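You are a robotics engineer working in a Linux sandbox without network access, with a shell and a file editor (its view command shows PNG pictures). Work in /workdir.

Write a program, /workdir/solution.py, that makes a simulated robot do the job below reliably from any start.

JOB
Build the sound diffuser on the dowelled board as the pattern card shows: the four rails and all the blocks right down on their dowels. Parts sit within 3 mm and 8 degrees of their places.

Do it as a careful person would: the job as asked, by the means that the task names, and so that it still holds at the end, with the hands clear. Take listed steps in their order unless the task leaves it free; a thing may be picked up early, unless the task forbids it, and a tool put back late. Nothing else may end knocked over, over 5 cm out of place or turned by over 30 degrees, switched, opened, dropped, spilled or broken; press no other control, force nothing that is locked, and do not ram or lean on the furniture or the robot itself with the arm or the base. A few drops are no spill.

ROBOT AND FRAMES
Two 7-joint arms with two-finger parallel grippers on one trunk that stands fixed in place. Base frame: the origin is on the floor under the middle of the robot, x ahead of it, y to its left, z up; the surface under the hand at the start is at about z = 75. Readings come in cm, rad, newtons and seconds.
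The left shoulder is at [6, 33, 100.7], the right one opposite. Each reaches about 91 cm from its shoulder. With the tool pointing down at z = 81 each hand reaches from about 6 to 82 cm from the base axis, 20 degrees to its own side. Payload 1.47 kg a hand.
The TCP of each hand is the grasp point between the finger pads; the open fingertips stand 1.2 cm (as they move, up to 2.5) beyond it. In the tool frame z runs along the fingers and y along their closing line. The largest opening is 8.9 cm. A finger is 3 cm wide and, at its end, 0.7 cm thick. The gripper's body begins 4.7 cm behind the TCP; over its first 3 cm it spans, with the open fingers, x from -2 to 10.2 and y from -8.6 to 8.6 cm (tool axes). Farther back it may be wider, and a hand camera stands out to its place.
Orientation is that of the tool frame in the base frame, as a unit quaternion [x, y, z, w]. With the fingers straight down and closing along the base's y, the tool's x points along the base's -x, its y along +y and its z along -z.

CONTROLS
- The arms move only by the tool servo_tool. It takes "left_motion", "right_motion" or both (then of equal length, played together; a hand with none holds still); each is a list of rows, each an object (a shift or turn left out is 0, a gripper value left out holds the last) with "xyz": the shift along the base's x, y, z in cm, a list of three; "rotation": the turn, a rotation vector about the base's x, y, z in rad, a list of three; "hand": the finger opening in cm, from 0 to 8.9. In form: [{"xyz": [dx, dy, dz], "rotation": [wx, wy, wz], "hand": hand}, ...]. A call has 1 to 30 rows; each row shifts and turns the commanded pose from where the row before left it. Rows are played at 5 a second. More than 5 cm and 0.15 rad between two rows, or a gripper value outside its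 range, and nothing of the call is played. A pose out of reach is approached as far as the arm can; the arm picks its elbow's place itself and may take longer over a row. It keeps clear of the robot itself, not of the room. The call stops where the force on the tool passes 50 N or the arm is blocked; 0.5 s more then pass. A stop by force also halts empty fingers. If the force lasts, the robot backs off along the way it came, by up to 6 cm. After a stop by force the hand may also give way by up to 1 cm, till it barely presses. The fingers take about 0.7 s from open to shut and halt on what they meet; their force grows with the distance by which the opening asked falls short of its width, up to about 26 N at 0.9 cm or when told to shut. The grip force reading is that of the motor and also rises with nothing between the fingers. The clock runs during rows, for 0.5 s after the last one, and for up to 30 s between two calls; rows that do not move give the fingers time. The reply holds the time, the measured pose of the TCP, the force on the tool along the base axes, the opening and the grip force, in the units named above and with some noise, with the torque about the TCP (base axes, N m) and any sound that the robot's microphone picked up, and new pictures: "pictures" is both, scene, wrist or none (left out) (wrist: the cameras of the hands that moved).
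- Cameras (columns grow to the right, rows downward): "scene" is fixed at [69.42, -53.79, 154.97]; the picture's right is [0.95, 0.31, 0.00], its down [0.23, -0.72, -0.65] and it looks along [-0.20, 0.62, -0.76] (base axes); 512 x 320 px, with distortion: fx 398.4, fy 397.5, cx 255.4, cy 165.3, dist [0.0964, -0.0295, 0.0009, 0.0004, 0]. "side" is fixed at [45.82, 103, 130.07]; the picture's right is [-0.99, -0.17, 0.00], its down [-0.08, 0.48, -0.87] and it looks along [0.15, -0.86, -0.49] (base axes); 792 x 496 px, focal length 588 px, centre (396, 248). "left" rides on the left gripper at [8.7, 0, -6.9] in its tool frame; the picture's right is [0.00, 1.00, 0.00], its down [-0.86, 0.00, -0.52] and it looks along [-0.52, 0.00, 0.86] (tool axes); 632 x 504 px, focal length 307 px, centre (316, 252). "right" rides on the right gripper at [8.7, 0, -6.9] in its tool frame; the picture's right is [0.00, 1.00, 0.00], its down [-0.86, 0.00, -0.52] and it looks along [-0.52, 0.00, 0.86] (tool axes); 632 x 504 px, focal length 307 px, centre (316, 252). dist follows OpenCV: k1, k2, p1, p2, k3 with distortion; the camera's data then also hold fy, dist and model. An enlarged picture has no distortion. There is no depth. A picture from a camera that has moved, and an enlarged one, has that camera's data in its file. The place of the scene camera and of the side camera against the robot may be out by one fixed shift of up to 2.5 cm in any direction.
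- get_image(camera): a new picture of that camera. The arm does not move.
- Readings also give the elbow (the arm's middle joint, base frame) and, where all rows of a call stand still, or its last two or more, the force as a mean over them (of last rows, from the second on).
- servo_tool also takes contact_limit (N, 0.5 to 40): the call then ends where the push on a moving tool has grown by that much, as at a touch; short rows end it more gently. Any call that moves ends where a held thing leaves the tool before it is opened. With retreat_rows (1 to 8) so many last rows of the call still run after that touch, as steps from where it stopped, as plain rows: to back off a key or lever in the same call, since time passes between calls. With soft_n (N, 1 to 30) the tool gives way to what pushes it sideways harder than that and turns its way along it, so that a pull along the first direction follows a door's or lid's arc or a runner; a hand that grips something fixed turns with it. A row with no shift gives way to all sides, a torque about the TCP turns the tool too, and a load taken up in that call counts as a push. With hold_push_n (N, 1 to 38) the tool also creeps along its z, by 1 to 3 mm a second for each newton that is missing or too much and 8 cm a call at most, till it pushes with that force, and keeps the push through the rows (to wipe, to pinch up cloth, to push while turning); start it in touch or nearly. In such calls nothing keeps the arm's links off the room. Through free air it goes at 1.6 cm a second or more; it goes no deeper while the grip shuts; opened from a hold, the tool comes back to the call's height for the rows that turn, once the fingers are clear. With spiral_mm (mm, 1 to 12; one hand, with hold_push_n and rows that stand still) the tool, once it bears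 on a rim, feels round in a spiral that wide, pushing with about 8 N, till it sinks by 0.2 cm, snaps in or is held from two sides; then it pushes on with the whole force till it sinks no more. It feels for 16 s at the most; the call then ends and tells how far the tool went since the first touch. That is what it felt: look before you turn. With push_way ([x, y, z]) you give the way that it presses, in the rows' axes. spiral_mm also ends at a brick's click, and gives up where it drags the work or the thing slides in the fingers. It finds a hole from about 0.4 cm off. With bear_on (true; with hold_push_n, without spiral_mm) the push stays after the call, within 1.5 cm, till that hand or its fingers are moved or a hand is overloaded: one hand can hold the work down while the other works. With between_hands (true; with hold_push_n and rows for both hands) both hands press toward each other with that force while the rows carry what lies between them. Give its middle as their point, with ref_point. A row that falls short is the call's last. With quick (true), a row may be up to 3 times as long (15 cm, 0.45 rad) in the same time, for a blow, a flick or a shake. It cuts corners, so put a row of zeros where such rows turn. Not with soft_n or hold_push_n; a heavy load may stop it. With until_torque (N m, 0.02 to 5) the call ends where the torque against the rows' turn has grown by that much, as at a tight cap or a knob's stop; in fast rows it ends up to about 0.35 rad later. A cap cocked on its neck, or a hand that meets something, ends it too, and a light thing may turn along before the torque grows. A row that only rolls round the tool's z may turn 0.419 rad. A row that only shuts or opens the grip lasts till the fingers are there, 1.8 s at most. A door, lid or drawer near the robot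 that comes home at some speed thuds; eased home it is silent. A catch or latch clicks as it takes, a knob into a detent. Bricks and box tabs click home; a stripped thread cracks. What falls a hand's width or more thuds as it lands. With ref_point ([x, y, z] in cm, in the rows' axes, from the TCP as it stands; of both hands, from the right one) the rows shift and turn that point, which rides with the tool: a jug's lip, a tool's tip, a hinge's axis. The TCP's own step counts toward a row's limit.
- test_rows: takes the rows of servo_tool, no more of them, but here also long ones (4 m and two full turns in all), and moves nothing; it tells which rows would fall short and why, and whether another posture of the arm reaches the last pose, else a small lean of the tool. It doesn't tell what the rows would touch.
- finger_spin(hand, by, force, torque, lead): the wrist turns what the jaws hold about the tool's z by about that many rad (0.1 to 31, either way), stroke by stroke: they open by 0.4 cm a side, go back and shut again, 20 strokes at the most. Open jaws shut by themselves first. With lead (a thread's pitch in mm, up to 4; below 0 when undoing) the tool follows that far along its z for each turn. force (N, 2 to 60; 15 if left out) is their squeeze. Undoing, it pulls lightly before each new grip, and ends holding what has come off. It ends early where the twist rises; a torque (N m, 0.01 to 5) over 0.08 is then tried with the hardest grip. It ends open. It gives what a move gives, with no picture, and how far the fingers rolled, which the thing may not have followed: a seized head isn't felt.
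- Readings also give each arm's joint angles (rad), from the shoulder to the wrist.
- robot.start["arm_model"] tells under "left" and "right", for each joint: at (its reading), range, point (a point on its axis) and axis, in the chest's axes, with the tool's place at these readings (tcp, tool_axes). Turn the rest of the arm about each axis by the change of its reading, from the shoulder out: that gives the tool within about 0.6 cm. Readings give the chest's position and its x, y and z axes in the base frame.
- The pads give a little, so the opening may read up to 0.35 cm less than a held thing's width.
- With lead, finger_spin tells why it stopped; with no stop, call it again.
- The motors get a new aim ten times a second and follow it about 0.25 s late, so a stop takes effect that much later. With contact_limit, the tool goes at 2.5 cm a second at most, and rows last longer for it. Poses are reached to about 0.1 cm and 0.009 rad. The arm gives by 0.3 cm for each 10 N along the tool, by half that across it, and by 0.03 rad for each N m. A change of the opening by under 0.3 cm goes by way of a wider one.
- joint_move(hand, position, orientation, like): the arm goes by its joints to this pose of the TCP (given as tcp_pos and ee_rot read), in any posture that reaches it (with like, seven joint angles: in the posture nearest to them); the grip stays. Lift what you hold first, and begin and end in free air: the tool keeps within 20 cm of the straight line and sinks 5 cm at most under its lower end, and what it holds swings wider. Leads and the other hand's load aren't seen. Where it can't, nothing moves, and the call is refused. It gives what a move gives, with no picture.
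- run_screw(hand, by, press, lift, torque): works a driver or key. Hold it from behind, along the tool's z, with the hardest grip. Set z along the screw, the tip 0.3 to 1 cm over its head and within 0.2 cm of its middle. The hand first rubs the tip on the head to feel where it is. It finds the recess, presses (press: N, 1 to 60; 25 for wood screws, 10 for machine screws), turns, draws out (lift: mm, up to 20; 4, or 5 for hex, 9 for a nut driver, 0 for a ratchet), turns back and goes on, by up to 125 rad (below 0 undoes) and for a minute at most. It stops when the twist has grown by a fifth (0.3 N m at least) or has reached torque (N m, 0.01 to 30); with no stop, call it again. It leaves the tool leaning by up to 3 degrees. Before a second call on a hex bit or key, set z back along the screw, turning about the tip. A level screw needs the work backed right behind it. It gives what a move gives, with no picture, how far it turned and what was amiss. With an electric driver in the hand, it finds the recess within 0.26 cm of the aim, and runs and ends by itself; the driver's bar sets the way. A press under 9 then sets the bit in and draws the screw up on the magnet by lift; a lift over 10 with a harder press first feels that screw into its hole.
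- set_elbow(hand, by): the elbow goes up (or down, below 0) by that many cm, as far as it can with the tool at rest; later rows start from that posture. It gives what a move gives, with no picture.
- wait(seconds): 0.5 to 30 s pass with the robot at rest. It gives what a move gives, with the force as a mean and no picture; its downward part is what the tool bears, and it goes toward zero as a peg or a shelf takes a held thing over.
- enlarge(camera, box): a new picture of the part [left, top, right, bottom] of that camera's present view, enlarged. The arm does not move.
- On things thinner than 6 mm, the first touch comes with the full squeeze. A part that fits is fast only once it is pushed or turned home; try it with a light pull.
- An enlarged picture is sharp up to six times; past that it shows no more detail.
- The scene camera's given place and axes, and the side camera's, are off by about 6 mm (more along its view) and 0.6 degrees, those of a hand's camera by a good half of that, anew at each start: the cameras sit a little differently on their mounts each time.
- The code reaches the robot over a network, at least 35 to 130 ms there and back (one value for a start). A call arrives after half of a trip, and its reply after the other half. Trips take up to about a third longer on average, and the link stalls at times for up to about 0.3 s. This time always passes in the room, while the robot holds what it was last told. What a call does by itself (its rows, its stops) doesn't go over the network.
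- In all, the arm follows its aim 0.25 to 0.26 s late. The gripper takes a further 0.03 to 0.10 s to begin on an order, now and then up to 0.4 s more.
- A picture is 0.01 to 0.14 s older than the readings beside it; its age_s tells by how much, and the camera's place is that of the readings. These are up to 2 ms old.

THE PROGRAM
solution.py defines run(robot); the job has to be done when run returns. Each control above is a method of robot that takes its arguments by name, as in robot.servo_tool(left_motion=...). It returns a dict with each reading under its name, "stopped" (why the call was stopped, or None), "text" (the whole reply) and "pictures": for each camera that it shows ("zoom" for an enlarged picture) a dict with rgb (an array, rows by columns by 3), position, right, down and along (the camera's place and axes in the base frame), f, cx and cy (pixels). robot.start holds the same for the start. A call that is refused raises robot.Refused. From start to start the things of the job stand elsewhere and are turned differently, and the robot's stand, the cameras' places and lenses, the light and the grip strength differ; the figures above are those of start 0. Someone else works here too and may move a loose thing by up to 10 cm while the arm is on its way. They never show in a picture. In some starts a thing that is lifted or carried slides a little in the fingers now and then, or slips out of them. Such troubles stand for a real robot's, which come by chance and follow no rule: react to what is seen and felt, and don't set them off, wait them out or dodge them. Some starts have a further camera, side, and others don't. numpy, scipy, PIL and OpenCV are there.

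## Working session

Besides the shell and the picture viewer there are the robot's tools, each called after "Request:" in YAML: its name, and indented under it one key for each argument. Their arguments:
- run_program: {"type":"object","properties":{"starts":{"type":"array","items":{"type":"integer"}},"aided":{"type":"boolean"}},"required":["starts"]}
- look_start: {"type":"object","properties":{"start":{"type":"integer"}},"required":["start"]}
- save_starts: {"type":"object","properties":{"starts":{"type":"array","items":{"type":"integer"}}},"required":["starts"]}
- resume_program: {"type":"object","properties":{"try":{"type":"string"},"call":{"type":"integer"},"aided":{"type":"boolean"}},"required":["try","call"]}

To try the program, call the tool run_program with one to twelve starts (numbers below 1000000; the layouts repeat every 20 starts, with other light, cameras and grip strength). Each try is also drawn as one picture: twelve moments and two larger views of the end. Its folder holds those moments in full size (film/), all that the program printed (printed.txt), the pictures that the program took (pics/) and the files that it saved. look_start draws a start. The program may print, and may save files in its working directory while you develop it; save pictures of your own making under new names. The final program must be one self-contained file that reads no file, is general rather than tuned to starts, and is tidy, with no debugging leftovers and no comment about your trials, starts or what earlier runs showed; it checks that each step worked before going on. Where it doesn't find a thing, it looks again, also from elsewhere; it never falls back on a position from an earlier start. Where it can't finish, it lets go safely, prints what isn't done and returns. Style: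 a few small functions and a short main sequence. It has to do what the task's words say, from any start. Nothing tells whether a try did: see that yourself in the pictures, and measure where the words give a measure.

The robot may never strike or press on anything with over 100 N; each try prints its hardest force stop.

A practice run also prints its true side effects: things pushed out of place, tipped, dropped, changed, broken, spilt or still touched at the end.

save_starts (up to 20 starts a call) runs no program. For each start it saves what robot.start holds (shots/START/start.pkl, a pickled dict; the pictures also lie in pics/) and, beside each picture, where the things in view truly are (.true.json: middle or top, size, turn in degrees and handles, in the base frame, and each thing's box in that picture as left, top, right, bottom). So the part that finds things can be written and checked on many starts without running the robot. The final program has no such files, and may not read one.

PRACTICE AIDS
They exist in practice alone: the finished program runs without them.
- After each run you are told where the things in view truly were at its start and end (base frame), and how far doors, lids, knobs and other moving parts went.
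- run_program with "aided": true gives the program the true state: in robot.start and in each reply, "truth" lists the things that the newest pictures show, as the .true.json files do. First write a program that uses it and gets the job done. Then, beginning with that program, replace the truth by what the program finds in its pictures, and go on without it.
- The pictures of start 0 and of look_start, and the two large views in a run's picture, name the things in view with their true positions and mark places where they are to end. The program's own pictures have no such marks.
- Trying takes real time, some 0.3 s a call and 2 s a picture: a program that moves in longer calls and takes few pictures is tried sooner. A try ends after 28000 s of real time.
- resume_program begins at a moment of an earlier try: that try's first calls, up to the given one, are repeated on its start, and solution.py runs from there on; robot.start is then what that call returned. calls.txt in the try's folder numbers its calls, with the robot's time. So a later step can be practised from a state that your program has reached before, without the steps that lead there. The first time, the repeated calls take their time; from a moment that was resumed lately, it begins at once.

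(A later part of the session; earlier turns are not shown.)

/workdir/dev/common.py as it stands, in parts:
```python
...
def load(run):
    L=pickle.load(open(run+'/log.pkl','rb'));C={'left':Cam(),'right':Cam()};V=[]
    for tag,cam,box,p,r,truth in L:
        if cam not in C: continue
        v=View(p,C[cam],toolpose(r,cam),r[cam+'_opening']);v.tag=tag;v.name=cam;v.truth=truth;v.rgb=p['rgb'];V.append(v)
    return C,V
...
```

View /workdir/pics/a.png

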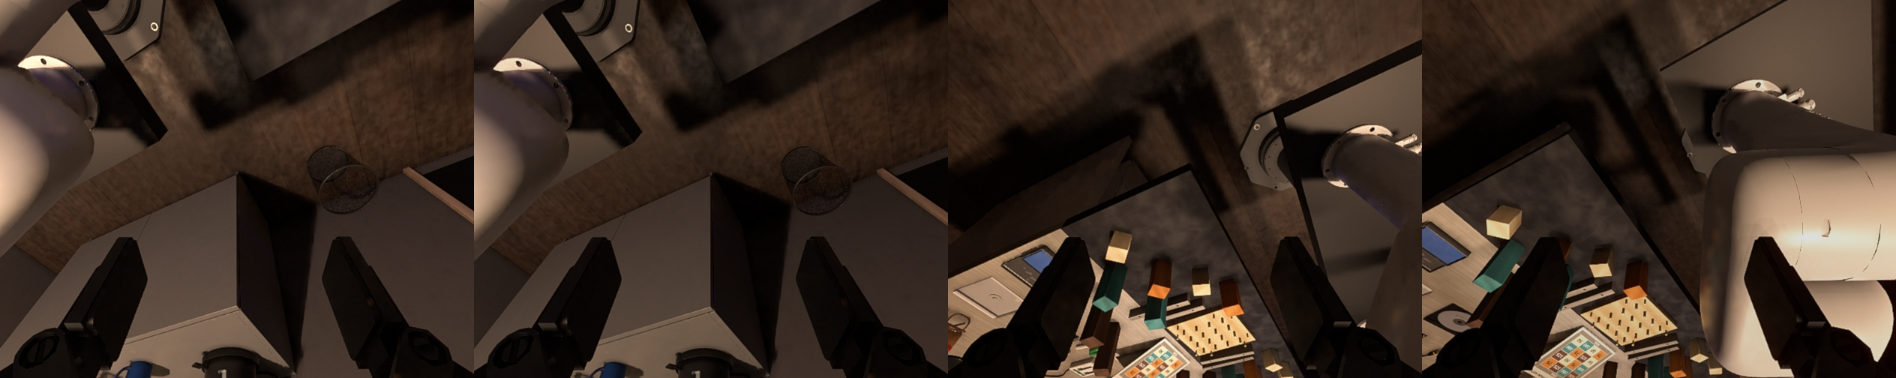

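```bash
cd /workdir; grep right runs/005_start2/lines.txt | cut -c1-260; cat runs/005_start2/calls.txt | head -3; python3 - <<'E'
import pickle,glob
for s in range(20):
    d=pickle.load(open(f'shots/{s}/start.pkl','rb'))
    print(s,d['left_joint angles'],d['right_joint angles'],d['right_tcp_pos'])
L=pickle.load(open('runs/005_start2/log.pkl','rb'))
print(L[8][4]['text'])
E
```

```text
right [ 28. -50. 108.] -90 0 err [0.29 0.04 0.07] [-0.001 -0.001 -0.001] None [-2.258, -1.311, 0.681, 2.204, 0.754, 2.039, 3.063]
right [ 47.6 -33.5 108. ] -270 0 err [-16.5  -14.09  -0.13] [2.000e-03 6.000e-03 2.669e+00] None [-2.932, -1.772, 0.363, 2.063, 0.935, 2.69, 3.061]
right [ 59.6 -15.5 108. ] -270 0 err [-28.37 -31.83  -0.11] [0.    0.    2.669] None [-2.927, -1.772, 0.361, 2.063, 0.934, 2.695, 3.065]
right [ 59.6 -23.5 108. ] -90 0 err [-28.42 -32.03  -0.07] [ 0.    -0.004  2.674] None [-2.318, -1.129, 0.829, 2.086, 0.782, 1.901, 0.464]
right [ 47.6  -9.5 108. ] -90 0 err [-28.43 -31.99  -0.11] [ 0.    -0.004  2.674] None [-2.007, -1.452, 0.401, 2.417, 0.473, 2.117, 0.34]
1 3.4 s servo_tool
2 4.8 s servo_tool
3 6.3 s servo_tool
0 [0.682, -0.236, -0.244, 2.199, -0.061, 1.173, -2.674] [1.414, -0.532, -0.812, 2.054, -0.38, 1.478, -2.429] [41.88, -19.72, 107.16]
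1 [1.073, -0.368, -0.668, 1.937, -0.225, 1.499, -2.688] [0.831, -0.337, -0.192, 2.091, -0.065, 1.384, -2.48] [37.46, -11.4, 106.6]
2 [0.449, 0.073, 0.195, 1.822, -0.016, 1.246, -2.494] [-1.014, -0.503, 0.709, 2.232, 0.33, 1.319, 2.686] [42.64, -38.65, 102.2]
3 [1.068, -0.494, -0.403, 2.093, -0.188, 1.51, -2.423] [1.431, -0.527, -0.846, 2.117, -0.393, 1.405, -2.416] [42.12, -19.2, 104.53]
4 [0.686, -0.29, -0.255, 2.089, -0.075, 1.333, -2.684] [1.41, -0.37, -1.189, 2.084, -0.365, 1.223, -2.765] [49.73, -29.47, 99.21]
5 [0.691, -0.264, -0.25, 2.093, -0.066, 1.306, -2.674] [1.442, -0.415, -0.897, 2.178, -0.339, 1.25, -2.442] [43.04, -16.97, 100.3]
6 [0.695, -0.225, -0.026, 1.922, -0.005, 1.443, -2.471] [1.384, -0.602, -0.819, 2.173, -0.433, 1.422, -2.412] [41.12, -21.23, 104.11]
7 [0.506, -0.03, 0.063, 1.874, 0.002, 1.297, -2.574] [1.403, -0.597, -0.775, 2.004, -0.405, 1.588, -2.426] [40.87, -21.71, 110.08]
8 [0.478, -0.094, 0.042, 1.951, 0.003, 1.283, -2.621] [1.513, -0.815, -0.944, 2.098, -0.63, 1.595, -2.405] [43.08, -27.82, 105.45]
9 [1.065, -0.405, -0.387, 2.051, -0.15, 1.47, -2.421] [-1.51, -0.452, 1.333, 2.023, 0.461, 1.265, 2.793] [51.36, -32.28, 99.26]
10 [1.456, -0.73, -0.801, 2.093, -0.501, 1.6, -2.358] [0.452, -0.054, 0.094, 1.944, 0.005, 1.251, -2.597] [45.42, -8.92, 102.17]
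11 [0.188, 0.164, 0.335, 1.775, -0.059, 1.211, -2.601] [1.311, -0.733, -0.705, 2.086, -0.452, 1.648, -2.431] [38.5, -25.7, 110.1]
12 [1.477, -0.637, -0.834, 2.07, -0.457, 1.536, -2.374] [0.81, -0.279, -0.15, 1.943, -0.042, 1.475, -2.471] [37.94, -9.7, 110.03]
13 [0.771, -0.129, -0.047, 1.799, -0.007, 1.471, -2.416] [1.302, -0.749, -0.698, 2.094, -0.456, 1.656, -2.431] [38.21, -26.13, 110.1]
14 [0.726, -0.194, -0.244, 2.002, -0.049, 1.33, -2.642] [1.007, -0.447, -0.351, 2.058, -0.15, 1.508, -2.445] [36.3, -14.68, 110.07]
15 [1.072, -0.552, -0.414, 2.129, -0.213, 1.525, -2.419] [1.372, -0.599, -0.787, 2.108, -0.414, 1.491, -2.426] [40.97, -21.53, 106.64]
16 [0.698, -0.223, -0.236, 2.066, -0.054, 1.293, -2.66] [1.384, -0.579, -0.831, 2.187, -0.424, 1.388, -2.417] [41.36, -20.76, 103.18]
17 [0.644, -0.147, -0.309, 2.115, -0.049, 1.168, -2.784] [0.75, -0.143, -0.237, 1.941, -0.035, 1.339, -2.618] [44.63, -12.22, 105.42]
18 [0.648, -0.19, 0.037, 1.916, 0.007, 1.415, -2.461] [-1.133, -0.309, 0.894, 2.082, 0.251, 1.265, 2.801] [47.98, -38.37, 101.8]
19 [0.771, -0.162, -0.276, 2.063, -0.047, 1.236, -2.627] [1.274, -0.805, -0.677, 2.122, -0.473, 1.686, -2.433] [37.15, -27.59, 110.09]
time: 33.4
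left_tcp_pos: [27.8, 50.08, 108.31]
left_ee_rot: [0.707, -0.707, -0.001, -0.001]
left_force: [1.2, 0.5, 0.3]
left_wrist_torque: [0.0, 0.02, -0.03]
left_opening: 8.87
left_grip_force: 0.0
left_joint angles: [-0.141, -0.744, -0.335, 2.293, -0.229, 1.564, -1.962]
left_elbow: [-10.28, 32.25, 125.59]
right_tcp_pos: [31.1, -47.59, 107.87]
right_ee_rot: [0.853, 0.522, -0.002, 0.001]
right_force: [-0.4, -0.7, -0.1]
right_wrist_torque: [0.01, -0.01, -0.02]
right_opening: 8.89
right_grip_force: 0.0
right_joint angles: [-2.932, -1.772, 0.363, 2.063, 0.935, 2.69, 3.061]
right_elbow: [35.21, -28.57, 99.94]
right hand out of reach, approached as far as the arm can: row 4 (row 4: the arm would meet the robot's body; short by 0.7 cm and 0.07 rad)
right joints allow a turn about the tool's z of: [0.0, -6.283]
chest position: [-0.0, -0.0, 100.71]
chest axes: [[1.0, 0.0, 0.0], [0.0, 1.0, 0.0], [0.0, 0.0, 1.0]]
```

```bash
cd /workdir; ls; wc -l src/* dev/*; cat src/a_model.py
```

```text
dev
dump.py
dump.txt
mont.py
pics
runs
shots
solution.py
src
start0
  201 src/a_model.py
  191 src/b_vision.py
   32 dev/common.py
   77 dev/geo0.py
   23 dev/t1.py
   26 dev/t2.py
  550 total
"""Builds the sound diffuser: four rails, then the blocks from the shortest to the tallest.

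All parts are found and followed with the hand cameras, by fitting their edges. Lengths are in cm,
angles in degrees, and a pose is a 4 x 4 matrix in the base frame.
"""
import itertools

import cv2
import numpy as np
from scipy.optimize import linear_sum_assignment
from scipy.spatial.transform import Rotation

TABLE = 75.0
BOARD_SIZE = (20.64, 20.64, 1.8)
DOWEL_HEIGHT = 1.7
PITCH = 4.32
RAIL_LINE, RAIL_SHIFT, RAIL_HOLE = 9.52, 0.8, 6.03
WIDTH = 4.12
SIZES = {"rail": (18.8, 1.6, 2.6), "cream": (WIDTH, WIDTH, 5.0), "orange": (WIDTH, WIDTH, 7.5),
         "teal": (WIDTH, WIDTH, 10.0), "brown": (WIDTH, WIDTH, 12.5)}
COLOURS = ("cream", "orange", "teal", "brown")


class Trouble(Exception):
    """A step did not work."""


# ---------------------------------------------------------------- shapes

def frame(position=(0, 0, 0), yaw=0.0, pitch=0.0):
    pose = np.eye(4)
    pose[:3, :3] = Rotation.from_euler("ZY", [yaw, pitch], degrees=True).as_matrix()
    pose[:3, 3] = position
    return pose


def twist(step):
    """The pose reached by a shift and a rotation vector (rad), given as six numbers."""
    pose = frame(step[:3])
    pose[:3, :3] = Rotation.from_rotvec(step[3:]).as_matrix()
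    return pose


def inverse(pose):
    return np.linalg.inv(pose)


def apply(pose, points):
    return np.asarray(points) @ pose[:3, :3].T + pose[:3, 3]


def unit(vectors):
    return vectors / np.maximum(np.linalg.norm(vectors, axis=-1, keepdims=True), 1e-9)


def heading(pose):
    return np.degrees(np.arctan2(pose[1, 0], pose[0, 0]))


def wrap(angle, period=360):
    return (angle + period / 2) % period - period / 2


def ring(centre, radius, angles):
    """Points and tangents of a level circle."""
    out = np.c_[np.cos(angles), np.sin(angles), 0 * angles]
    return centre + radius * out, np.cross([0, 0, 1], out)


class Box:
    """A box with slightly rounded edges; its pose is that of its middle."""

    def __init__(self, pose, size, rounding=0.0):
        self.pose, self.half, self.rounding = pose, np.array(size) / 2, rounding

    @property
    def centre(self):
        return self.pose[:3, 3]

    def boxes(self):
        return [self]

    def tops(self):
        return [(np.eye(4), self.half)]

    def distance(self, points):
        return np.linalg.norm(np.maximum(abs(apply(inverse(self.pose), points)) - self.half, 0), axis=-1)

    def hides(self, eye, points):
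        local = inverse(self.pose)
        start = apply(local, eye)
        ray = apply(local, points) - start + 1e-9
        near, far = (-self.half - start) / ray, (self.half - start) / ray
        enter, leave = np.minimum(near, far).max(1), np.maximum(near, far).min(1)
        return (enter < leave) & (enter < 0.995) & (leave > 0)

    def contour(self, view):
        """Points and tangents along the edges that face the camera."""
        eye = apply(inverse(self.pose), view.eye)
        reach = np.linalg.norm(eye)
        points, tangents = [], []
        for a, sb, sc in itertools.product(range(3), (-1, 1), (-1, 1)):
            along, nb, nc = np.roll(np.eye(3), -a, 0) * [[1], [sb], [sc]]
            corner = (nb + nc) * self.half
            facing = np.array([(eye - corner) @ nb, (eye - corner) @ nc])
            widths = facing * 2 * abs(np.array([nc, nb]) @ self.half) * view.f / reach ** 2
            if facing.max() <= 0 or ((widths > 0) & (widths < 2.5)).any():
                continue
            out = unit(nb + nc) if facing.min() > 0 else unit(abs(facing[1]) * nb + abs(facing[0]) * nc)
            count = int(np.clip(2 * self.half[a] * view.f / reach / 7, 3, 24))
            steps = np.linspace(-1, 1, count) * (self.half[a] - 0.35)
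            points.append(corner + self.rounding * (out - nb - nc) + np.outer(steps, along))
            tangents.append(np.tile(along, (count, 1)))
        return self.in_base(points, tangents)

    def in_base(self, points, tangents):
        empty = [np.zeros((0, 3))]
        return apply(self.pose, np.vstack(empty + points)), np.vstack(empty + tangents) @ self.pose[:3, :3].T


class Part(Box):
    """A rail or a block; its z points away from the face that goes onto the board."""

    def __init__(self, kind, pose):
        super().__init__(pose, SIZES[kind], 0.06 if kind == "rail" else 0.1)
        self.kind = kind

    def contour(self, view):
        points, tangents = super().contour(view)
        if self.kind == "rail" and apply(inverse(self.pose), view.eye)[2] > self.half[2]:
            holes = [ring([x, 0, self.half[2]], 0.33, np.arange(8) * np.pi / 4) for x in (-RAIL_HOLE, RAIL_HOLE)]
            more = self.in_base(*map(list, zip(*holes)))
            points, tangents = np.vstack([points, more[0]]), np.vstack([tangents, more[1]])
        return points, tangents


class Slot:
    """The place of one part, in the board's frame."""

    def __init__(self, kind, x, y, yaw=0):
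        self.kind, self.filled = kind, False
        self.pose = frame((x, y, (BOARD_SIZE[2] + SIZES[kind][2]) / 2), yaw)

    def dowels(self):
        spots = ((-RAIL_HOLE, 0.3), (RAIL_HOLE, 0.3)) if self.kind == "rail" else ((0, 0.4),)
        return [(apply(self.pose, [x, 0, -SIZES[self.kind][2] / 2]), radius) for x, radius in spots]


class Board(Box):
    """The board with its dowels and with the parts that sit on it."""

    def __init__(self, pose):
        super().__init__(pose, BOARD_SIZE, 0.06)
        self.kind = "board"
        sides = [frame(yaw=yaw) @ frame((RAIL_LINE, RAIL_SHIFT, 0), 90) for yaw in (0, 90, 180, 270)]
        self.rails = [Slot("rail", *side[:2, 3], heading(side)) for side in sides]
        self.lay_out([["cream"] * 4] * 4)

    def lay_out(self, pattern):
        self.slots = self.rails + [Slot(pattern[i][j], (i - 1.5) * PITCH, (j - 1.5) * PITCH)
                                   for i in range(4) for j in range(4)]

    def part_in(self, slot):
        return Part(slot.kind, self.pose @ slot.pose)

    def boxes(self):
        return [self] + [self.part_in(slot) for slot in self.slots if slot.filled]

    def tops(self):
        return super().tops() + [(slot.pose, np.array(SIZES[slot.kind]) / 2) for slot in self.slots if slot.filled]

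    def contour(self, view):
        eye = apply(inverse(self.pose), view.eye)
        points, tangents = [], []
        for foot, radius in (dowel for slot in self.slots if not slot.filled for dowel in slot.dowels()):
            ray = eye - foot
            if np.hypot(*ray[:2]) > 0.25 * ray[2]:
                bearing = np.arctan2(ray[1], ray[0])
                arc, arc_tangents = ring(foot, radius, bearing + np.array([-0.7, 0, 0.7]))
                flanks = ring(foot, radius, bearing + np.array([-1, 1]) * np.pi / 2)[0]
                points += [arc, flanks + [0, 0, 0.4], flanks + [0, 0, 0.9]]
                tangents += [arc_tangents, np.tile([0, 0, 1.0], (4, 1))]
        pieces = [super().contour(view), self.in_base(points, tangents)]
        pieces += [part.contour(view) for part in self.boxes()[1:]]
        return np.vstack([piece[0] for piece in pieces]), np.vstack([piece[1] for piece in pieces])


def fingertip(opening):
    """How far the fingertips stand beyond the TCP."""
    return np.sqrt(5.5 ** 2 - (opening / 2 - 0.9) ** 2) - 3.0


def gripper_boxes(tool, opening):
    """The parts of the gripper that its camera can see."""
    tip, side = fingertip(opening), opening / 2
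    shapes = [((0, 0, -9.5), (4.6, 10.6, 9.8))]
    for sign in (-1, 1):
        shapes += [((0, sign * (side + 0.65), tip - 2.4), (3.4, 1.4, 5.1)),
                   ((0, sign * (side + 2.4), tip - 6.5), (4.0, 5.4, 5.2))]
    return [Box(tool @ frame(middle), size) for middle, size in shapes]
```

```bash
cd /workdir; cat src/b_vision.py; cat dev/common.py; cat dev/t1.py
```

```text
# ---------------------------------------------------------------- seeing

ON_TABLE = np.eye(6)[[0, 1, 5]]
CELL = 0.2


class View:
    """A hand camera's picture. `camera.mount` is the measured error of that camera's given pose."""

    def __init__(self, picture, camera, tool, opening):
        self.camera, self.tool, self.gripper = camera, tool, gripper_boxes(tool, opening)
        self.given = frame(picture["position"])
        axes = np.array([picture["right"], picture["down"], picture["along"]]).T
        self.given[:3, :3] = Rotation.from_matrix(axes).as_matrix()
        self.f, self.middle = picture["f"], np.array([picture["cx"], picture["cy"]]) - 0.5
        self.image = cv2.GaussianBlur(np.asarray(picture["rgb"], np.float32), (0, 0), 0.7)

    @property
    def pose(self):
        return self.given @ self.camera.mount

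    @property
    def eye(self):
        return self.pose[:3, 3]

    def project(self, points):
        local = apply(inverse(self.pose), points)
        return self.f * local[..., :2] / np.maximum(local[..., 2:], 1e-3) + self.middle

    def sees(self, points, others=()):
        seen = (abs(self.project(points) - self.middle) < self.middle - 4).all(1)
        eye = self.eye
        for box in [*self.gripper, *others]:
            seen[seen] = ~box.hides(eye, points[seen])
        return seen

    def sample(self, pixels):
        pixels = np.asarray(pixels, np.float32)
        return cv2.remap(self.image, pixels[..., 0], pixels[..., 1], cv2.INTER_LINEAR,
                         borderMode=cv2.BORDER_REPLICATE)


class Edges:
    """The picture's contrast across the visible edges of a body, up to `reach` pixels to each side."""

    def __init__(self, view, body, others, reach):
        points, tangents = body.contour(view)
        seen = view.sees(points, [box for other in {body, *others} for box in other.boxes()])
        points, tangents = points[seen], tangents[seen]
        self.count, self.offsets = len(points), np.arange(-reach, reach + 0.25, 0.5)
        if not self.count:
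            return
        pixels = view.project(points)
        along = unit(view.project(points + 0.01 * tangents) - pixels)
        across = along @ [[0, 1], [-1, 0]]
        line = pixels[:, None] + np.arange(-reach - 1, reach + 1.25, 0.5)[:, None] * across[:, None]
        colours = sum(view.sample(line + k * along[:, None]) for k in (-1.5, 0, 1.5)) / 3
        self.slope = np.linalg.norm(colours[:, 4:] - colours[:, :-4], axis=2)
        self.contrast = self.slope / (np.linalg.norm(colours[:, 2:-2], axis=2) + 35)
        local = apply(inverse(view.pose), points)
        gradient = np.c_[across, -(across * local[:, :2]).sum(1) / local[:, 2]] * view.f / local[:, 2:]
        self.by_mount = -np.c_[gradient, np.cross(local, gradient)]
        local, gradient = apply(inverse(body.pose), points), gradient @ view.pose[:3, :3].T @ body.pose[:3, :3]
        self.by_body = np.c_[gradient, np.cross(local, gradient)]

    def peaks(self):
        """Per point: the offset of the clearest edge near by, and how clear it is (0 to 1)."""
        left, middle, right = self.slope[:, :-2], self.slope[:, 1:-1], self.slope[:, 2:]
        offsets = self.offsets[1:-1] + 0.25 * (left - right) / np.minimum(left - 2 * middle + right, -1e-6)
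        contrast = self.contrast[:, 1:-1] * ((middle >= left) & (middle >= right))
        best = (contrast / (1 + (self.offsets[1:-1] / self.offsets[-1] * 2) ** 2)).argmax(1)
        rows = np.arange(self.count)
        clear = np.clip((contrast[rows, best] - 0.025) / 0.1, 0, 1)
        return np.where(clear > 0, offsets[rows, best], 0), clear


def edges_in(views, body, others, reach):
    return [edges for edges in (Edges(view, body, others, reach) for view in views) if edges.count]


def sweep(body, views, others, moves, spans):
    """Moves the body to where its edges match best, by up to `spans` along each of its `moves`."""
    found = edges_in(views, body, others, 40)
    if not found:
        return
    rates = np.vstack([edges.by_body for edges in found]) @ moves.T
    contrast = np.vstack([edges.contrast for edges in found])
    contrast = np.sqrt(np.minimum(contrast, 0.4))
    contrast = cv2.GaussianBlur(contrast, (9, 1), 1.5) - cv2.GaussianBlur(contrast, (41, 1), 8)
    counts = np.clip(np.percentile(abs(rates), 85, axis=0) * spans / 1.5, 1, 12).astype(int)
    grid = np.array(list(itertools.product(*(np.linspace(-s, s, 2 * n + 1) for s, n in zip(spans, counts)))))
    keep = np.arange(0, len(rates), len(rates) // 400 + 1)
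    columns = np.clip(np.rint(rates[keep] @ grid.T * 2 + 80), 0, 160).astype(int)
    body.pose = body.pose @ twist(grid[contrast[keep[:, None], columns].sum(0).argmax()] @ moves)


def solve(rates, offsets, clear, stiffness):
    """A robust least-squares step."""
    step = np.zeros(rates.shape[1])
    for tolerance in (3, 1.5, 0.8, 0.5, 0.5):
        weights = clear / (1 + ((offsets - rates @ step) / tolerance) ** 2)
        step = np.linalg.solve(rates.T * weights @ rates + np.diag(stiffness), rates.T @ (weights * offsets))
    return step


def match(body, views, others):
    """How much of the body's outline the pictures show (0 to 1), and at how many points they could."""
    peaks = [edges.peaks() for edges in edges_in(views, body, others, 3)]
    if not peaks:
        return 0.0, 0
    offsets, clear = np.hstack(peaks)
    return float(np.mean(clear * (abs(offsets) < 1.3))), len(clear)


def fit(body, views, others=(), moves=ON_TABLE, spans=(0.6, 0.6, 0.1)):
    """Fits the body's pose to the pictures and tells how well it then matches."""
    sweep(body, views, others, moves, np.array(spans))
    for reach in (4, 3, 2):
        found = edges_in(views, body, others, reach)
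        if found:
            rates = np.vstack([edges.by_body for edges in found]) @ moves.T
            offsets, clear = np.hstack([edges.peaks() for edges in found])
            body.pose = body.pose @ twist(solve(rates, offsets, clear, 1 / np.square(spans)) @ moves)
    return match(body, views, others)[0]


def fit_mount(camera, board, views, others, moves):
    """Fits the camera's mount, and the board along its `moves`, to pictures of the board."""
    for reach in (9, 7, 5, 4, 3, 2, 2):
        found = edges_in(views, board, others, reach)
        if found:
            rates = np.vstack([np.c_[edges.by_mount, edges.by_body @ moves.T] for edges in found])
            offsets, clear = np.hstack([edges.peaks() for edges in found])
            step = solve(rates, offsets, clear, np.r_[[10] * 3, [1e4] * 3, [10] * len(moves)])
            camera.mount = camera.mount @ twist(step[:6])
            board.pose = board.pose @ twist(step[6:] @ moves)
    return match(board, views, others)[0]


def edge_field(views, xs, ys, z):
    """The edges that the pictures agree on in the level plane z, as complex numbers of twice their direction."""
    grid = np.stack([*np.meshgrid(xs, ys, indexing="ij"), np.full((len(xs), len(ys)), z)], -1)
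    total, cover = np.zeros(grid.shape[:2], np.complex64), np.zeros(grid.shape[:2], np.float32)
    for view in views:
        coarse = grid[2::4, 2::4]
        steep = np.clip((unit(view.eye - coarse)[..., 2] - 0.45) / 0.35, 0, 1)
        weight = steep * view.sees(coarse.reshape(-1, 3)).reshape(steep.shape)
        if not weight.any():
            continue
        weight = cv2.resize(cv2.erode(weight.astype(np.float32), None), grid.shape[1::-1])
        plane = view.sample(view.project(grid))
        slope = cv2.Sobel(plane, -1, 0, 1, scale=0.25) + 1j * cv2.Sobel(plane, -1, 1, 0, scale=0.25)
        field = (slope ** 2).sum(2) / (np.linalg.norm(plane, axis=2) + 35) ** 2
        total += weight * field / (abs(field) + 0.03)
        cover += weight
    field = total / (cover + 0.3)
    return cv2.GaussianBlur(field.real, (0, 0), 1) + 1j * cv2.GaussianBlur(field.imag, (0, 0), 1)


def top_sides(body, yaw):
    """The sides of the body's top faces at that yaw: height, direction of the normal, and points."""
    for (pose, half), (axis, sign) in itertools.product(body.tops(), itertools.product((0, 1), (-1, 1))):
        pose = frame(yaw=yaw) @ pose
        points = np.zeros((int(3 + 1.2 * half[1 - axis]), 3))
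        points[:, axis], points[:, 2] = sign * half[axis], half[2]
        points[:, 1 - axis] = np.linspace(-1, 1, len(points)) * (half[1 - axis] - 0.4)
        points = apply(pose, points)
        yield round(body.centre[2] + points[0, 2], 1), np.radians(heading(pose) + 90 * axis), points[:, :2]


def search(body, views, area, yaws, count):
    """The likeliest poses of a level body in the area (x from, x to, y from, y to), with their scores."""
    pad = int(np.hypot(*body.half[:2]) / CELL) + 2
    xs, ys = (np.arange(low - pad * CELL, high + pad * CELL, CELL) for low, high in (area[:2], area[2:]))
    rows, columns = len(xs) - 2 * pad, len(ys) - 2 * pad
    fields, best, best_yaw = {}, np.zeros((rows, columns), np.float32), np.zeros((rows, columns))
    for yaw in yaws:
        sides = []
        for z, normal, points in top_sides(body, yaw):
            if z not in fields:
                fields[z] = edge_field(views, xs, ys, z)
            line = sum(fields[z][i:i + rows, j:j + columns] for i, j in np.rint(points / CELL).astype(int) + pad)
            sides.append(np.sqrt(np.maximum((line * np.complex64(np.exp(-2j * normal))).real / len(points), 0)))
        score = np.mean(sides, 0) ** 2
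        best_yaw[score > best] = yaw
        best = np.maximum(best, score)
    peaks = np.argwhere((best == cv2.dilate(best, np.ones((9, 9)))) & (best > 0.03))
    peaks = sorted(map(tuple, peaks), key=lambda peak: -best[peak])[:count]
    return [(best[i, j], frame((xs[i + pad], ys[j + pad], body.centre[2]), best_yaw[i, j])) for i, j in peaks]

import sys,pickle,glob,time,json
import numpy as np,cv2
np.set_printoptions(suppress=True,linewidth=200,precision=3)
for f in sorted(glob.glob('/workdir/src/*.py')): exec(compile(open(f).read(),f,'exec'))
class Cam:
    def __init__(s): s.mount=np.eye(4)
def toolpose(r,h):
    T=frame(r[h+'_tcp_pos']);T[:3,:3]=Rotation.from_quat(r[h+'_ee_rot']).as_matrix();return T
def load(run):
    L=pickle.load(open(run+'/log.pkl','rb'));C={'left':Cam(),'right':Cam()};V=[]
    for tag,cam,box,p,r,truth in L:
        if cam not in C: continue
        v=View(p,C[cam],toolpose(r,cam),r[cam+'_opening']);v.tag=tag;v.name=cam;v.truth=truth;v.rgb=p['rgb'];V.append(v)
    return C,V
def truth_of(s):
    T={}
    for f in glob.glob(f'/workdir/shots/{s%20}/pics/*.true.json'):
        for t in json.load(open(f))['things']: T[(t['name'],tuple(t['centre']))]=t
    return list(T.values())
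def draw(v,bodies,others=(),scale=1,gamma=.7):
    im=(255*(np.clip(v.image,0,255)/255)**gamma).astype('u1')
    if scale!=1: im=cv2.resize(im,None,fx=scale,fy=scale,interpolation=cv2.INTER_CUBIC)
    for b in bodies:
        P,T=b.contour(v)
        s=v.sees(P,[x for o in {b,*others,*bodies} for x in o.boxes()])
        for q in v.project(P[s]): cv2.circle(im,tuple(np.round(((q+.5)*scale-.5)*16).astype(int)),12,(0,255,0),-1,cv2.LINE_AA,4)
    return im
def save(ims,cols,name='pics/a.png'):
    ims=list(ims)
    while len(ims)%cols: ims.append(ims[0]*0)
    cv2.imwrite('/workdir/'+name,np.vstack([np.hstack(ims[i:i+cols]) for i in range(0,len(ims),cols)])[...,::-1])
def mstr(M): return f"{M[:3,3].round(3)} {np.degrees(Rotation.from_matrix(M[:3,:3]).as_rotvec()).round(2)}"
exec(open('/workdir/dev/common.py').read())
for s in map(int,sys.argv[1:]):
    C,V=load(f'runs/005_start{s}');T=truth_of(s);tb=[t for t in T if 'board' in t['name']][0]
    t0=time.time()
    b=Board(frame((0,0,TABLE+.9)))
    c=search(b,V[:1],(25,75,-30,50),range(-45,45,3),3)
    print(s,[(round(float(a),2),p[:2,3].round(1),round(heading(p))) for a,p in c],time.time()-t0)
    b.pose=c[0][1]; q=fit(b,V[:1])
    q2=fit_mount(C['left'],b,V[:4],[],np.eye(6)[[0,1,2,5]])
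    print('  q',round(q,2),round(q2,2),b.centre,round(heading(b.pose),2),tb['centre'],tb['yaw'],'mount',mstr(C['left'].mount),[round(match(b,[v],[])[0],2) for v in V[:8]])
    q3=fit_mount(C['right'],b,V[8:],[],np.zeros((0,6)))
    print('  right',round(q3,2),mstr(C['right'].mount),time.time()-t0)
    B=b.centre;area=(B[0]-25,B[0]+30,B[1]-55,B[1]+55)
    for k in SIZES:
        p=Part(k,frame((0,0,TABLE+SIZES[k][2]/2)))
        c=search(p,V,area,range(-90,90,3) if k=='rail' else range(-45,45,6),7)
        out=[]
        for a,pose in c:
            p=Part(k,pose);q=fit(p,V)
            d=min([(np.linalg.norm(p.centre-t['centre']),wrap(heading(p.pose)-t['yaw'],90)) for t in T])
            out.append(f"{a:.2f}/{q:.2f}"+(f"({d[0]:.2f},{d[1]:.1f})" if d[0]<.6 else ''))
        print('   ',k,' '.join(out))
    print(time.time()-t0)
```

```bash
cd /workdir; cat solution.py; ls runs runs/005_start0 runs/005_start0/pics start0 start0/pics; cat mont.py
```

```text
import numpy as np, pickle
from scipy.spatial.transform import Rotation as Rot
DOWN=Rot.from_quat([0,1,0,0])
LOG=[]
def pose(yaw,tilt=0): return Rot.from_euler('z',yaw,degrees=True)*Rot.from_euler('y',tilt,degrees=True)*DOWN
class R:
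    def __init__(s,robot):
        s.r=robot; s.last=robot.start; s.yaw={'left':0,'right':0}; s.tilt={'left':0,'right':0}; s.p={h:np.array(robot.start[h+'_tcp_pos']) for h in s.yaw}
    def move(s,h,p,yaw=None,tilt=0,hand=None,step=4.0,still=2,**kw):
        p0=s.p[h]; r0=pose(s.yaw[h],s.tilt[h]); p=np.array(p,float)
        sh=np.array([6,33 if h=='left' else -33]); d=p[:2]-sh; lim=np.sqrt(63**2-(p[2]-76)**2)+7.6-(8 if tilt else 0)
        p[:2]=sh+d*min(1,lim/np.linalg.norm(d))
        yaw=s.yaw[h] if yaw is None else yaw
        n=int(max(1,np.ceil(np.linalg.norm(p-p0)/step),np.ceil(np.hypot(yaw-s.yaw[h],tilt-s.tilt[h])/8)))
        rows=[]
        for i in range(1,n+1):
            r=pose(s.yaw[h]+(yaw-s.yaw[h])*i/n,s.tilt[h]+(tilt-s.tilt[h])*i/n)
            rows.append({'xyz':list((p-p0)/n),'rotation':list((r*r0.inv()).as_rotvec())}); r0=r
        rows+=[{'xyz':[0,0,0]} for i in range(still)]
        if hand is not None: rows[0]['hand']=hand
        while rows:
            s.last=s.r.servo_tool(**{h+'_motion':rows[:30]},**kw); rows=rows[30:]
        s.yaw[h]=yaw; s.tilt[h]=tilt; s.p[h]=p
        L=s.last
        LINES.append(f"{h} {np.round(p,1)} {yaw} {tilt} err {np.round(L[h+'_tcp_pos']-p,2)} {np.round((Rot.from_quat(L[h+'_ee_rot'])*r.inv()).as_rotvec(),3)} {L['stopped']} {L[h+'_joint angles']}")
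    def pic(s,cam,tag=''):
        r=s.r.get_image(camera=cam)
        p=list(r['pictures'].values())[0]
        LOG.append((tag,cam,None,p,{k:v for k,v in s.last.items() if k!='pictures'},r.get('truth')))
LINES=[]
def run(robot):
    b=R(robot)
    B=np.array([t for t in robot.start['truth'] if 'board' in t['name']][0]['centre'][:2])
    b.move('right',[28,-50,108],-90)
    b.move('left',[*b.p['left'][:2],106])
    b.move('left',[B[0]+1,B[1],106],10); b.pic('left','card')
    for yaw,tilt,z,off in [(90,0,102,0),(180,20,98,4),(270,0,102,0)]:
        u=np.array([np.cos(np.radians(yaw)),np.sin(np.radians(yaw))])
        b.move('left',[*(B+off*u),z],yaw,tilt); b.pic('left','cal')
    for h,sg in(('left',1),('right',-1)):
        for dx,dy,yaw in [(-6,42,270),(6,24,270),(6,32,90),(-6,18,90)]:
            b.move(h,[B[0]+dx,B[1]+sg*dy,108],sg*yaw); b.pic(h,'sur')
        if sg>0: b.move(h,[28,50,108],90)
    open('lines.txt','w').write('\n'.join(LINES))
    pickle.dump(LOG,open('log.pkl','wb'))
runs:
002_start0
003_start0
003_start6
004_start0
005_start0
005_start10
005_start13
005_start15
005_start19
005_start2
005_start3
005_start5

runs/005_start0:
calls.txt
film
film.png
lines.txt
log.pkl
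pics
printed.txt
solution.py

runs/005_start0/pics:
000_left.json
000_left.png
000_right.json
000_right.png
000_scene.json
000_scene.png
000_side.json
000_side.png
005_left.json
005_left.png
007_left.json
007_left.png
010_left.json
010_left.png
012_left.json
012_left.png
015_left.json
015_left.png
017_left.json
017_left.png
020_left.json
020_left.png
022_left.json
022_left.png
026_right.json
026_right.png
028_right.json
028_right.png
031_right.json
031_right.png
033_right.json
033_right.png

start0:
pics

start0/pics:
000_left.json
000_left.png
000_right.json
000_right.png
000_scene.json
000_scene.png
000_side.json
000_side.png
import sys
from PIL import Image
def mont(files,out,cols=3,size=None):
    ims=[Image.open(f).convert('RGB') for f in files]
    w,h=size or (max(i.width for i in ims),max(i.height for i in ims))
    M=Image.new('RGB',(w*min(cols,len(ims)),h*((len(ims)+cols-1)//cols)))
    for k,i in enumerate(ims):
        if size: i.thumbnail(size)
        M.paste(i,(w*(k%cols),h*(k//cols)))
    M.save(out)
if __name__=='__main__':
    mont(sys.argv[3:],sys.argv[1],int(sys.argv[2]))
```

View /workdir/start0/pics/000_scene.png

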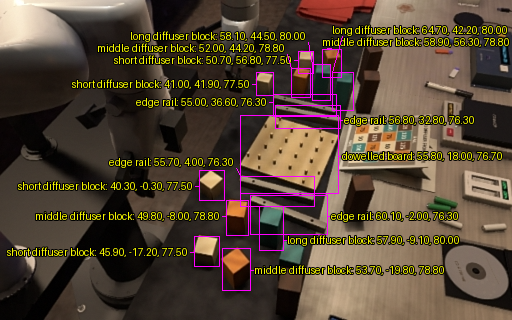

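```bash
cd /workdir; python3 mont.py pics/m.png 3 runs/005_start{0,2,3,5,10,13}/pics/005_left.png; grep -n "" dump.txt | head -60
```

```text
1:--- 0 [43.21, 16.62, 99.54] [41.88, -19.72, 107.16] [0.0, 1.0, 0.0, 0.0] ['scene', 'right', 'left', 'side'] [ 69.42 -53.79 154.97] 306.9 (504, 632, 3) None [-0.0, 0.01, 100.69]
2:    dowelled board [55.8, 18.0, 76.7] [20.6, 20.6, 3.5] -96.0 0 [75.0, 78.5]
3:    edge rail [55.0, 36.6, 76.3] [18.8, 1.6, 2.6] -3.0 0 [75.0, 77.6]
4:    edge rail [55.7, 4.0, 76.3] [18.8, 1.6, 2.6] -1.0 0 [75.0, 77.6]
5:    edge rail [56.8, 32.8, 76.3] [18.8, 1.6, 2.6] 0.0 0 [75.0, 77.6]
6:    edge rail [60.1, -2.0, 76.3] [18.8, 1.6, 2.6] -7.0 0 [75.0, 77.6]
7:    long diffuser block [57.9, -9.1, 80.0] [4.1, 4.1, 10.0] -89.0 0 [75.0, 85.0]
8:    long diffuser block [58.1, 44.5, 80.0] [4.1, 4.1, 10.0] -81.0 0 [75.0, 85.0]
9:    long diffuser block [64.7, 42.2, 80.0] [4.1, 4.1, 10.0] -85.0 0 [75.0, 85.0]
10:    middle diffuser block [49.8, -8.0, 78.8] [4.1, 4.1, 7.5] -81.0 0 [75.0, 82.5]
11:    middle diffuser block [52.0, 44.2, 78.8] [4.1, 4.1, 7.5] -93.0 0 [75.0, 82.5]
12:    middle diffuser block [53.7, -19.8, 78.8] [4.1, 4.1, 7.5] -124.0 0 [75.0, 82.5]
13:    middle diffuser block [58.9, 56.3, 78.8] [4.1, 4.1, 7.5] -64.0 0 [75.0, 82.5]
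14:    short diffuser block [40.3, -0.3, 77.5] [4.1, 4.1, 5.0] -112.0 0 [75.0, 80.0]
15:    short diffuser block [41.0, 41.9, 77.5] [4.1, 4.1, 5.0] -90.0 0 [75.0, 80.0]
16:    short diffuser block [45.9, -17.2, 77.5] [4.1, 4.1, 5.0] -83.0 0 [75.0, 80.0]
17:    short diffuser block [50.7, 56.8, 77.5] [4.1, 4.1, 5.0] -81.0 0 [75.0, 80.0]
18:--- 1 [44.43, 23.41, 109.95] [37.46, -11.4, 106.6] [0.0, 1.0, 0.0, 0.0] ['scene', 'right', 'left', 'side'] [ 70.98  94.74 152.76] 306.9 (504, 632, 3) None [0.01, 0.01, 100.71]
19:    dowelled board [49.9, 22.8, 76.7] [20.6, 20.6, 3.5] -100.0 0 [75.0, 78.5]
20:    edge rail [47.9, 8.0, 76.3] [18.8, 1.6, 2.6] -2.0 0 [75.0, 77.6]
21:    edge rail [48.1, 37.6, 76.3] [18.8, 1.6, 2.6] 2.0 0 [75.0, 77.6]
22:    edge rail [48.4, 42.8, 76.3] [18.8, 1.6, 2.6] -11.0 0 [75.0, 77.6]
23:    edge rail [51.1, 3.1, 76.3] [18.8, 1.6, 2.6] 6.0 0 [75.0, 77.6]
24:    long diffuser block [53.4, 51.0, 80.0] [4.1, 4.1, 10.0] -125.0 0 [75.0, 85.0]
25:    long diffuser block [53.9, 59.2, 80.0] [4.1, 4.1, 10.0] -93.0 0 [75.0, 85.0]
26:    long diffuser block [56.7, -3.8, 80.0] [4.1, 4.1, 10.0] -117.0 0 [75.0, 85.0]
27:    middle diffuser block [45.0, 51.7, 78.8] [4.1, 4.1, 7.5] -66.0 0 [75.0, 82.5]
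28:    middle diffuser block [45.8, -2.9, 78.8] [4.1, 4.1, 7.5] -69.0 0 [75.0, 82.5]
29:    middle diffuser block [46.3, 62.4, 78.8] [4.1, 4.1, 7.5] 53.0 0 [75.0, 82.5]
30:    middle diffuser block [48.6, -13.5, 78.8] [4.1, 4.1, 7.5] 144.0 0 [75.0, 82.5]
31:    short diffuser block [34.6, 46.2, 77.5] [4.1, 4.1, 5.0] -86.0 0 [75.0, 80.0]
32:    short diffuser block [36.3, -7.9, 77.5] [4.1, 4.1, 5.0] -73.0 0 [75.0, 80.0]
33:    short diffuser block [37.2, -0.3, 77.5] [4.1, 4.1, 5.0] -74.0 0 [75.0, 80.0]
34:    short diffuser block [38.7, 60.1, 77.5] [4.1, 4.1, 5.0] -104.0 0 [75.0, 80.0]
35:--- 2 [46.18, 3.36, 101.38] [42.64, -38.65, 102.2] [0.0, 1.0, 0.0, 0.001] ['scene', 'right', 'left', 'side'] [ 82.94 -58.68 153.47] 306.9 (504, 632, 3) None [-0.0, 0.01, 100.71]
36:    dowelled board [53.6, 8.5, 76.7] [20.6, 20.6, 3.5] -86.0 0 [75.0, 78.5]
37:    edge rail [54.8, 23.6, 76.3] [18.8, 1.6, 2.6] -2.0 0 [75.0, 77.6]
38:    edge rail [56.1, 27.7, 76.3] [18.8, 1.6, 2.6] 1.0 0 [75.0, 77.6]
39:    edge rail [58.9, -6.9, 76.3] [18.8, 1.6, 2.6] 0.0 0 [75.0, 77.6]
40:    edge rail [61.6, -10.9, 76.3] [18.8, 1.6, 2.6] -1.0 0 [75.0, 77.6]
41:    long diffuser block [58.0, 33.7, 80.0] [4.1, 4.1, 10.0] -93.0 0 [75.0, 85.0]
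42:    long diffuser block [58.0, 46.0, 80.0] [4.1, 4.1, 10.0] -103.0 0 [75.0, 85.0]
43:    long diffuser block [58.3, -17.0, 80.0] [4.1, 4.1, 10.0] -104.0 0 [75.0, 85.0]
44:    middle diffuser block [40.9, -9.6, 78.8] [4.1, 4.1, 7.5] -93.0 0 [75.0, 82.5]
45:    middle diffuser block [49.6, 33.1, 78.8] [4.1, 4.1, 7.5] -92.0 0 [75.0, 82.5]
46:    middle diffuser block [50.5, 41.2, 78.8] [4.1, 4.1, 7.5] -77.0 0 [75.0, 82.5]
47:    middle diffuser block [53.2, -24.3, 78.8] [4.1, 4.1, 7.5] -50.0 0 [75.0, 82.5]
48:    short diffuser block [40.0, 43.3, 77.5] [4.1, 4.1, 5.0] -109.0 0 [75.0, 80.0]
49:    short diffuser block [41.4, 31.9, 77.5] [4.1, 4.1, 5.0] -67.0 0 [75.0, 80.0]
50:    short diffuser block [45.7, -17.2, 77.5] [4.1, 4.1, 5.0] -110.0 0 [75.0, 80.0]
51:    short diffuser block [56.9, -36.3, 77.5] [4.1, 4.1, 5.0] 134.0 0 [75.0, 80.0]
52:--- 3 [35.88, 15.68, 109.6] [42.12, -19.2, 104.53] [0.0, 1.0, 0.0, 0.0] ['scene', 'right', 'left', 'side'] [ 69.66 -55.02 147.25] 306.9 (504, 632, 3) None [-0.01, 0.01, 100.7]
53:    dowelled board [54.9, 24.7, 76.7] [20.6, 20.6, 3.5] -88.0 0 [75.0, 78.5]
54:    edge rail [56.8, 37.8, 76.3] [18.8, 1.6, 2.6] 0.0 0 [75.0, 77.6]
55:    edge rail [56.9, 42.4, 76.3] [18.8, 1.6, 2.6] 5.0 0 [75.0, 77.6]
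56:    edge rail [59.4, 3.9, 76.3] [18.8, 1.6, 2.6] 3.0 0 [75.0, 77.6]
57:    edge rail [62.9, 9.2, 76.3] [18.8, 1.6, 2.6] 3.0 0 [75.0, 77.6]
58:    long diffuser block [58.4, 56.0, 80.0] [4.1, 4.1, 10.0] -82.0 0 [75.0, 85.0]
59:    long diffuser block [60.6, -3.9, 80.0] [4.1, 4.1, 10.0] -92.0 0 [75.0, 85.0]
60:    long diffuser block [64.5, 49.5, 80.0] [4.1, 4.1, 10.0] -79.0 0 [75.0, 85.0]
```

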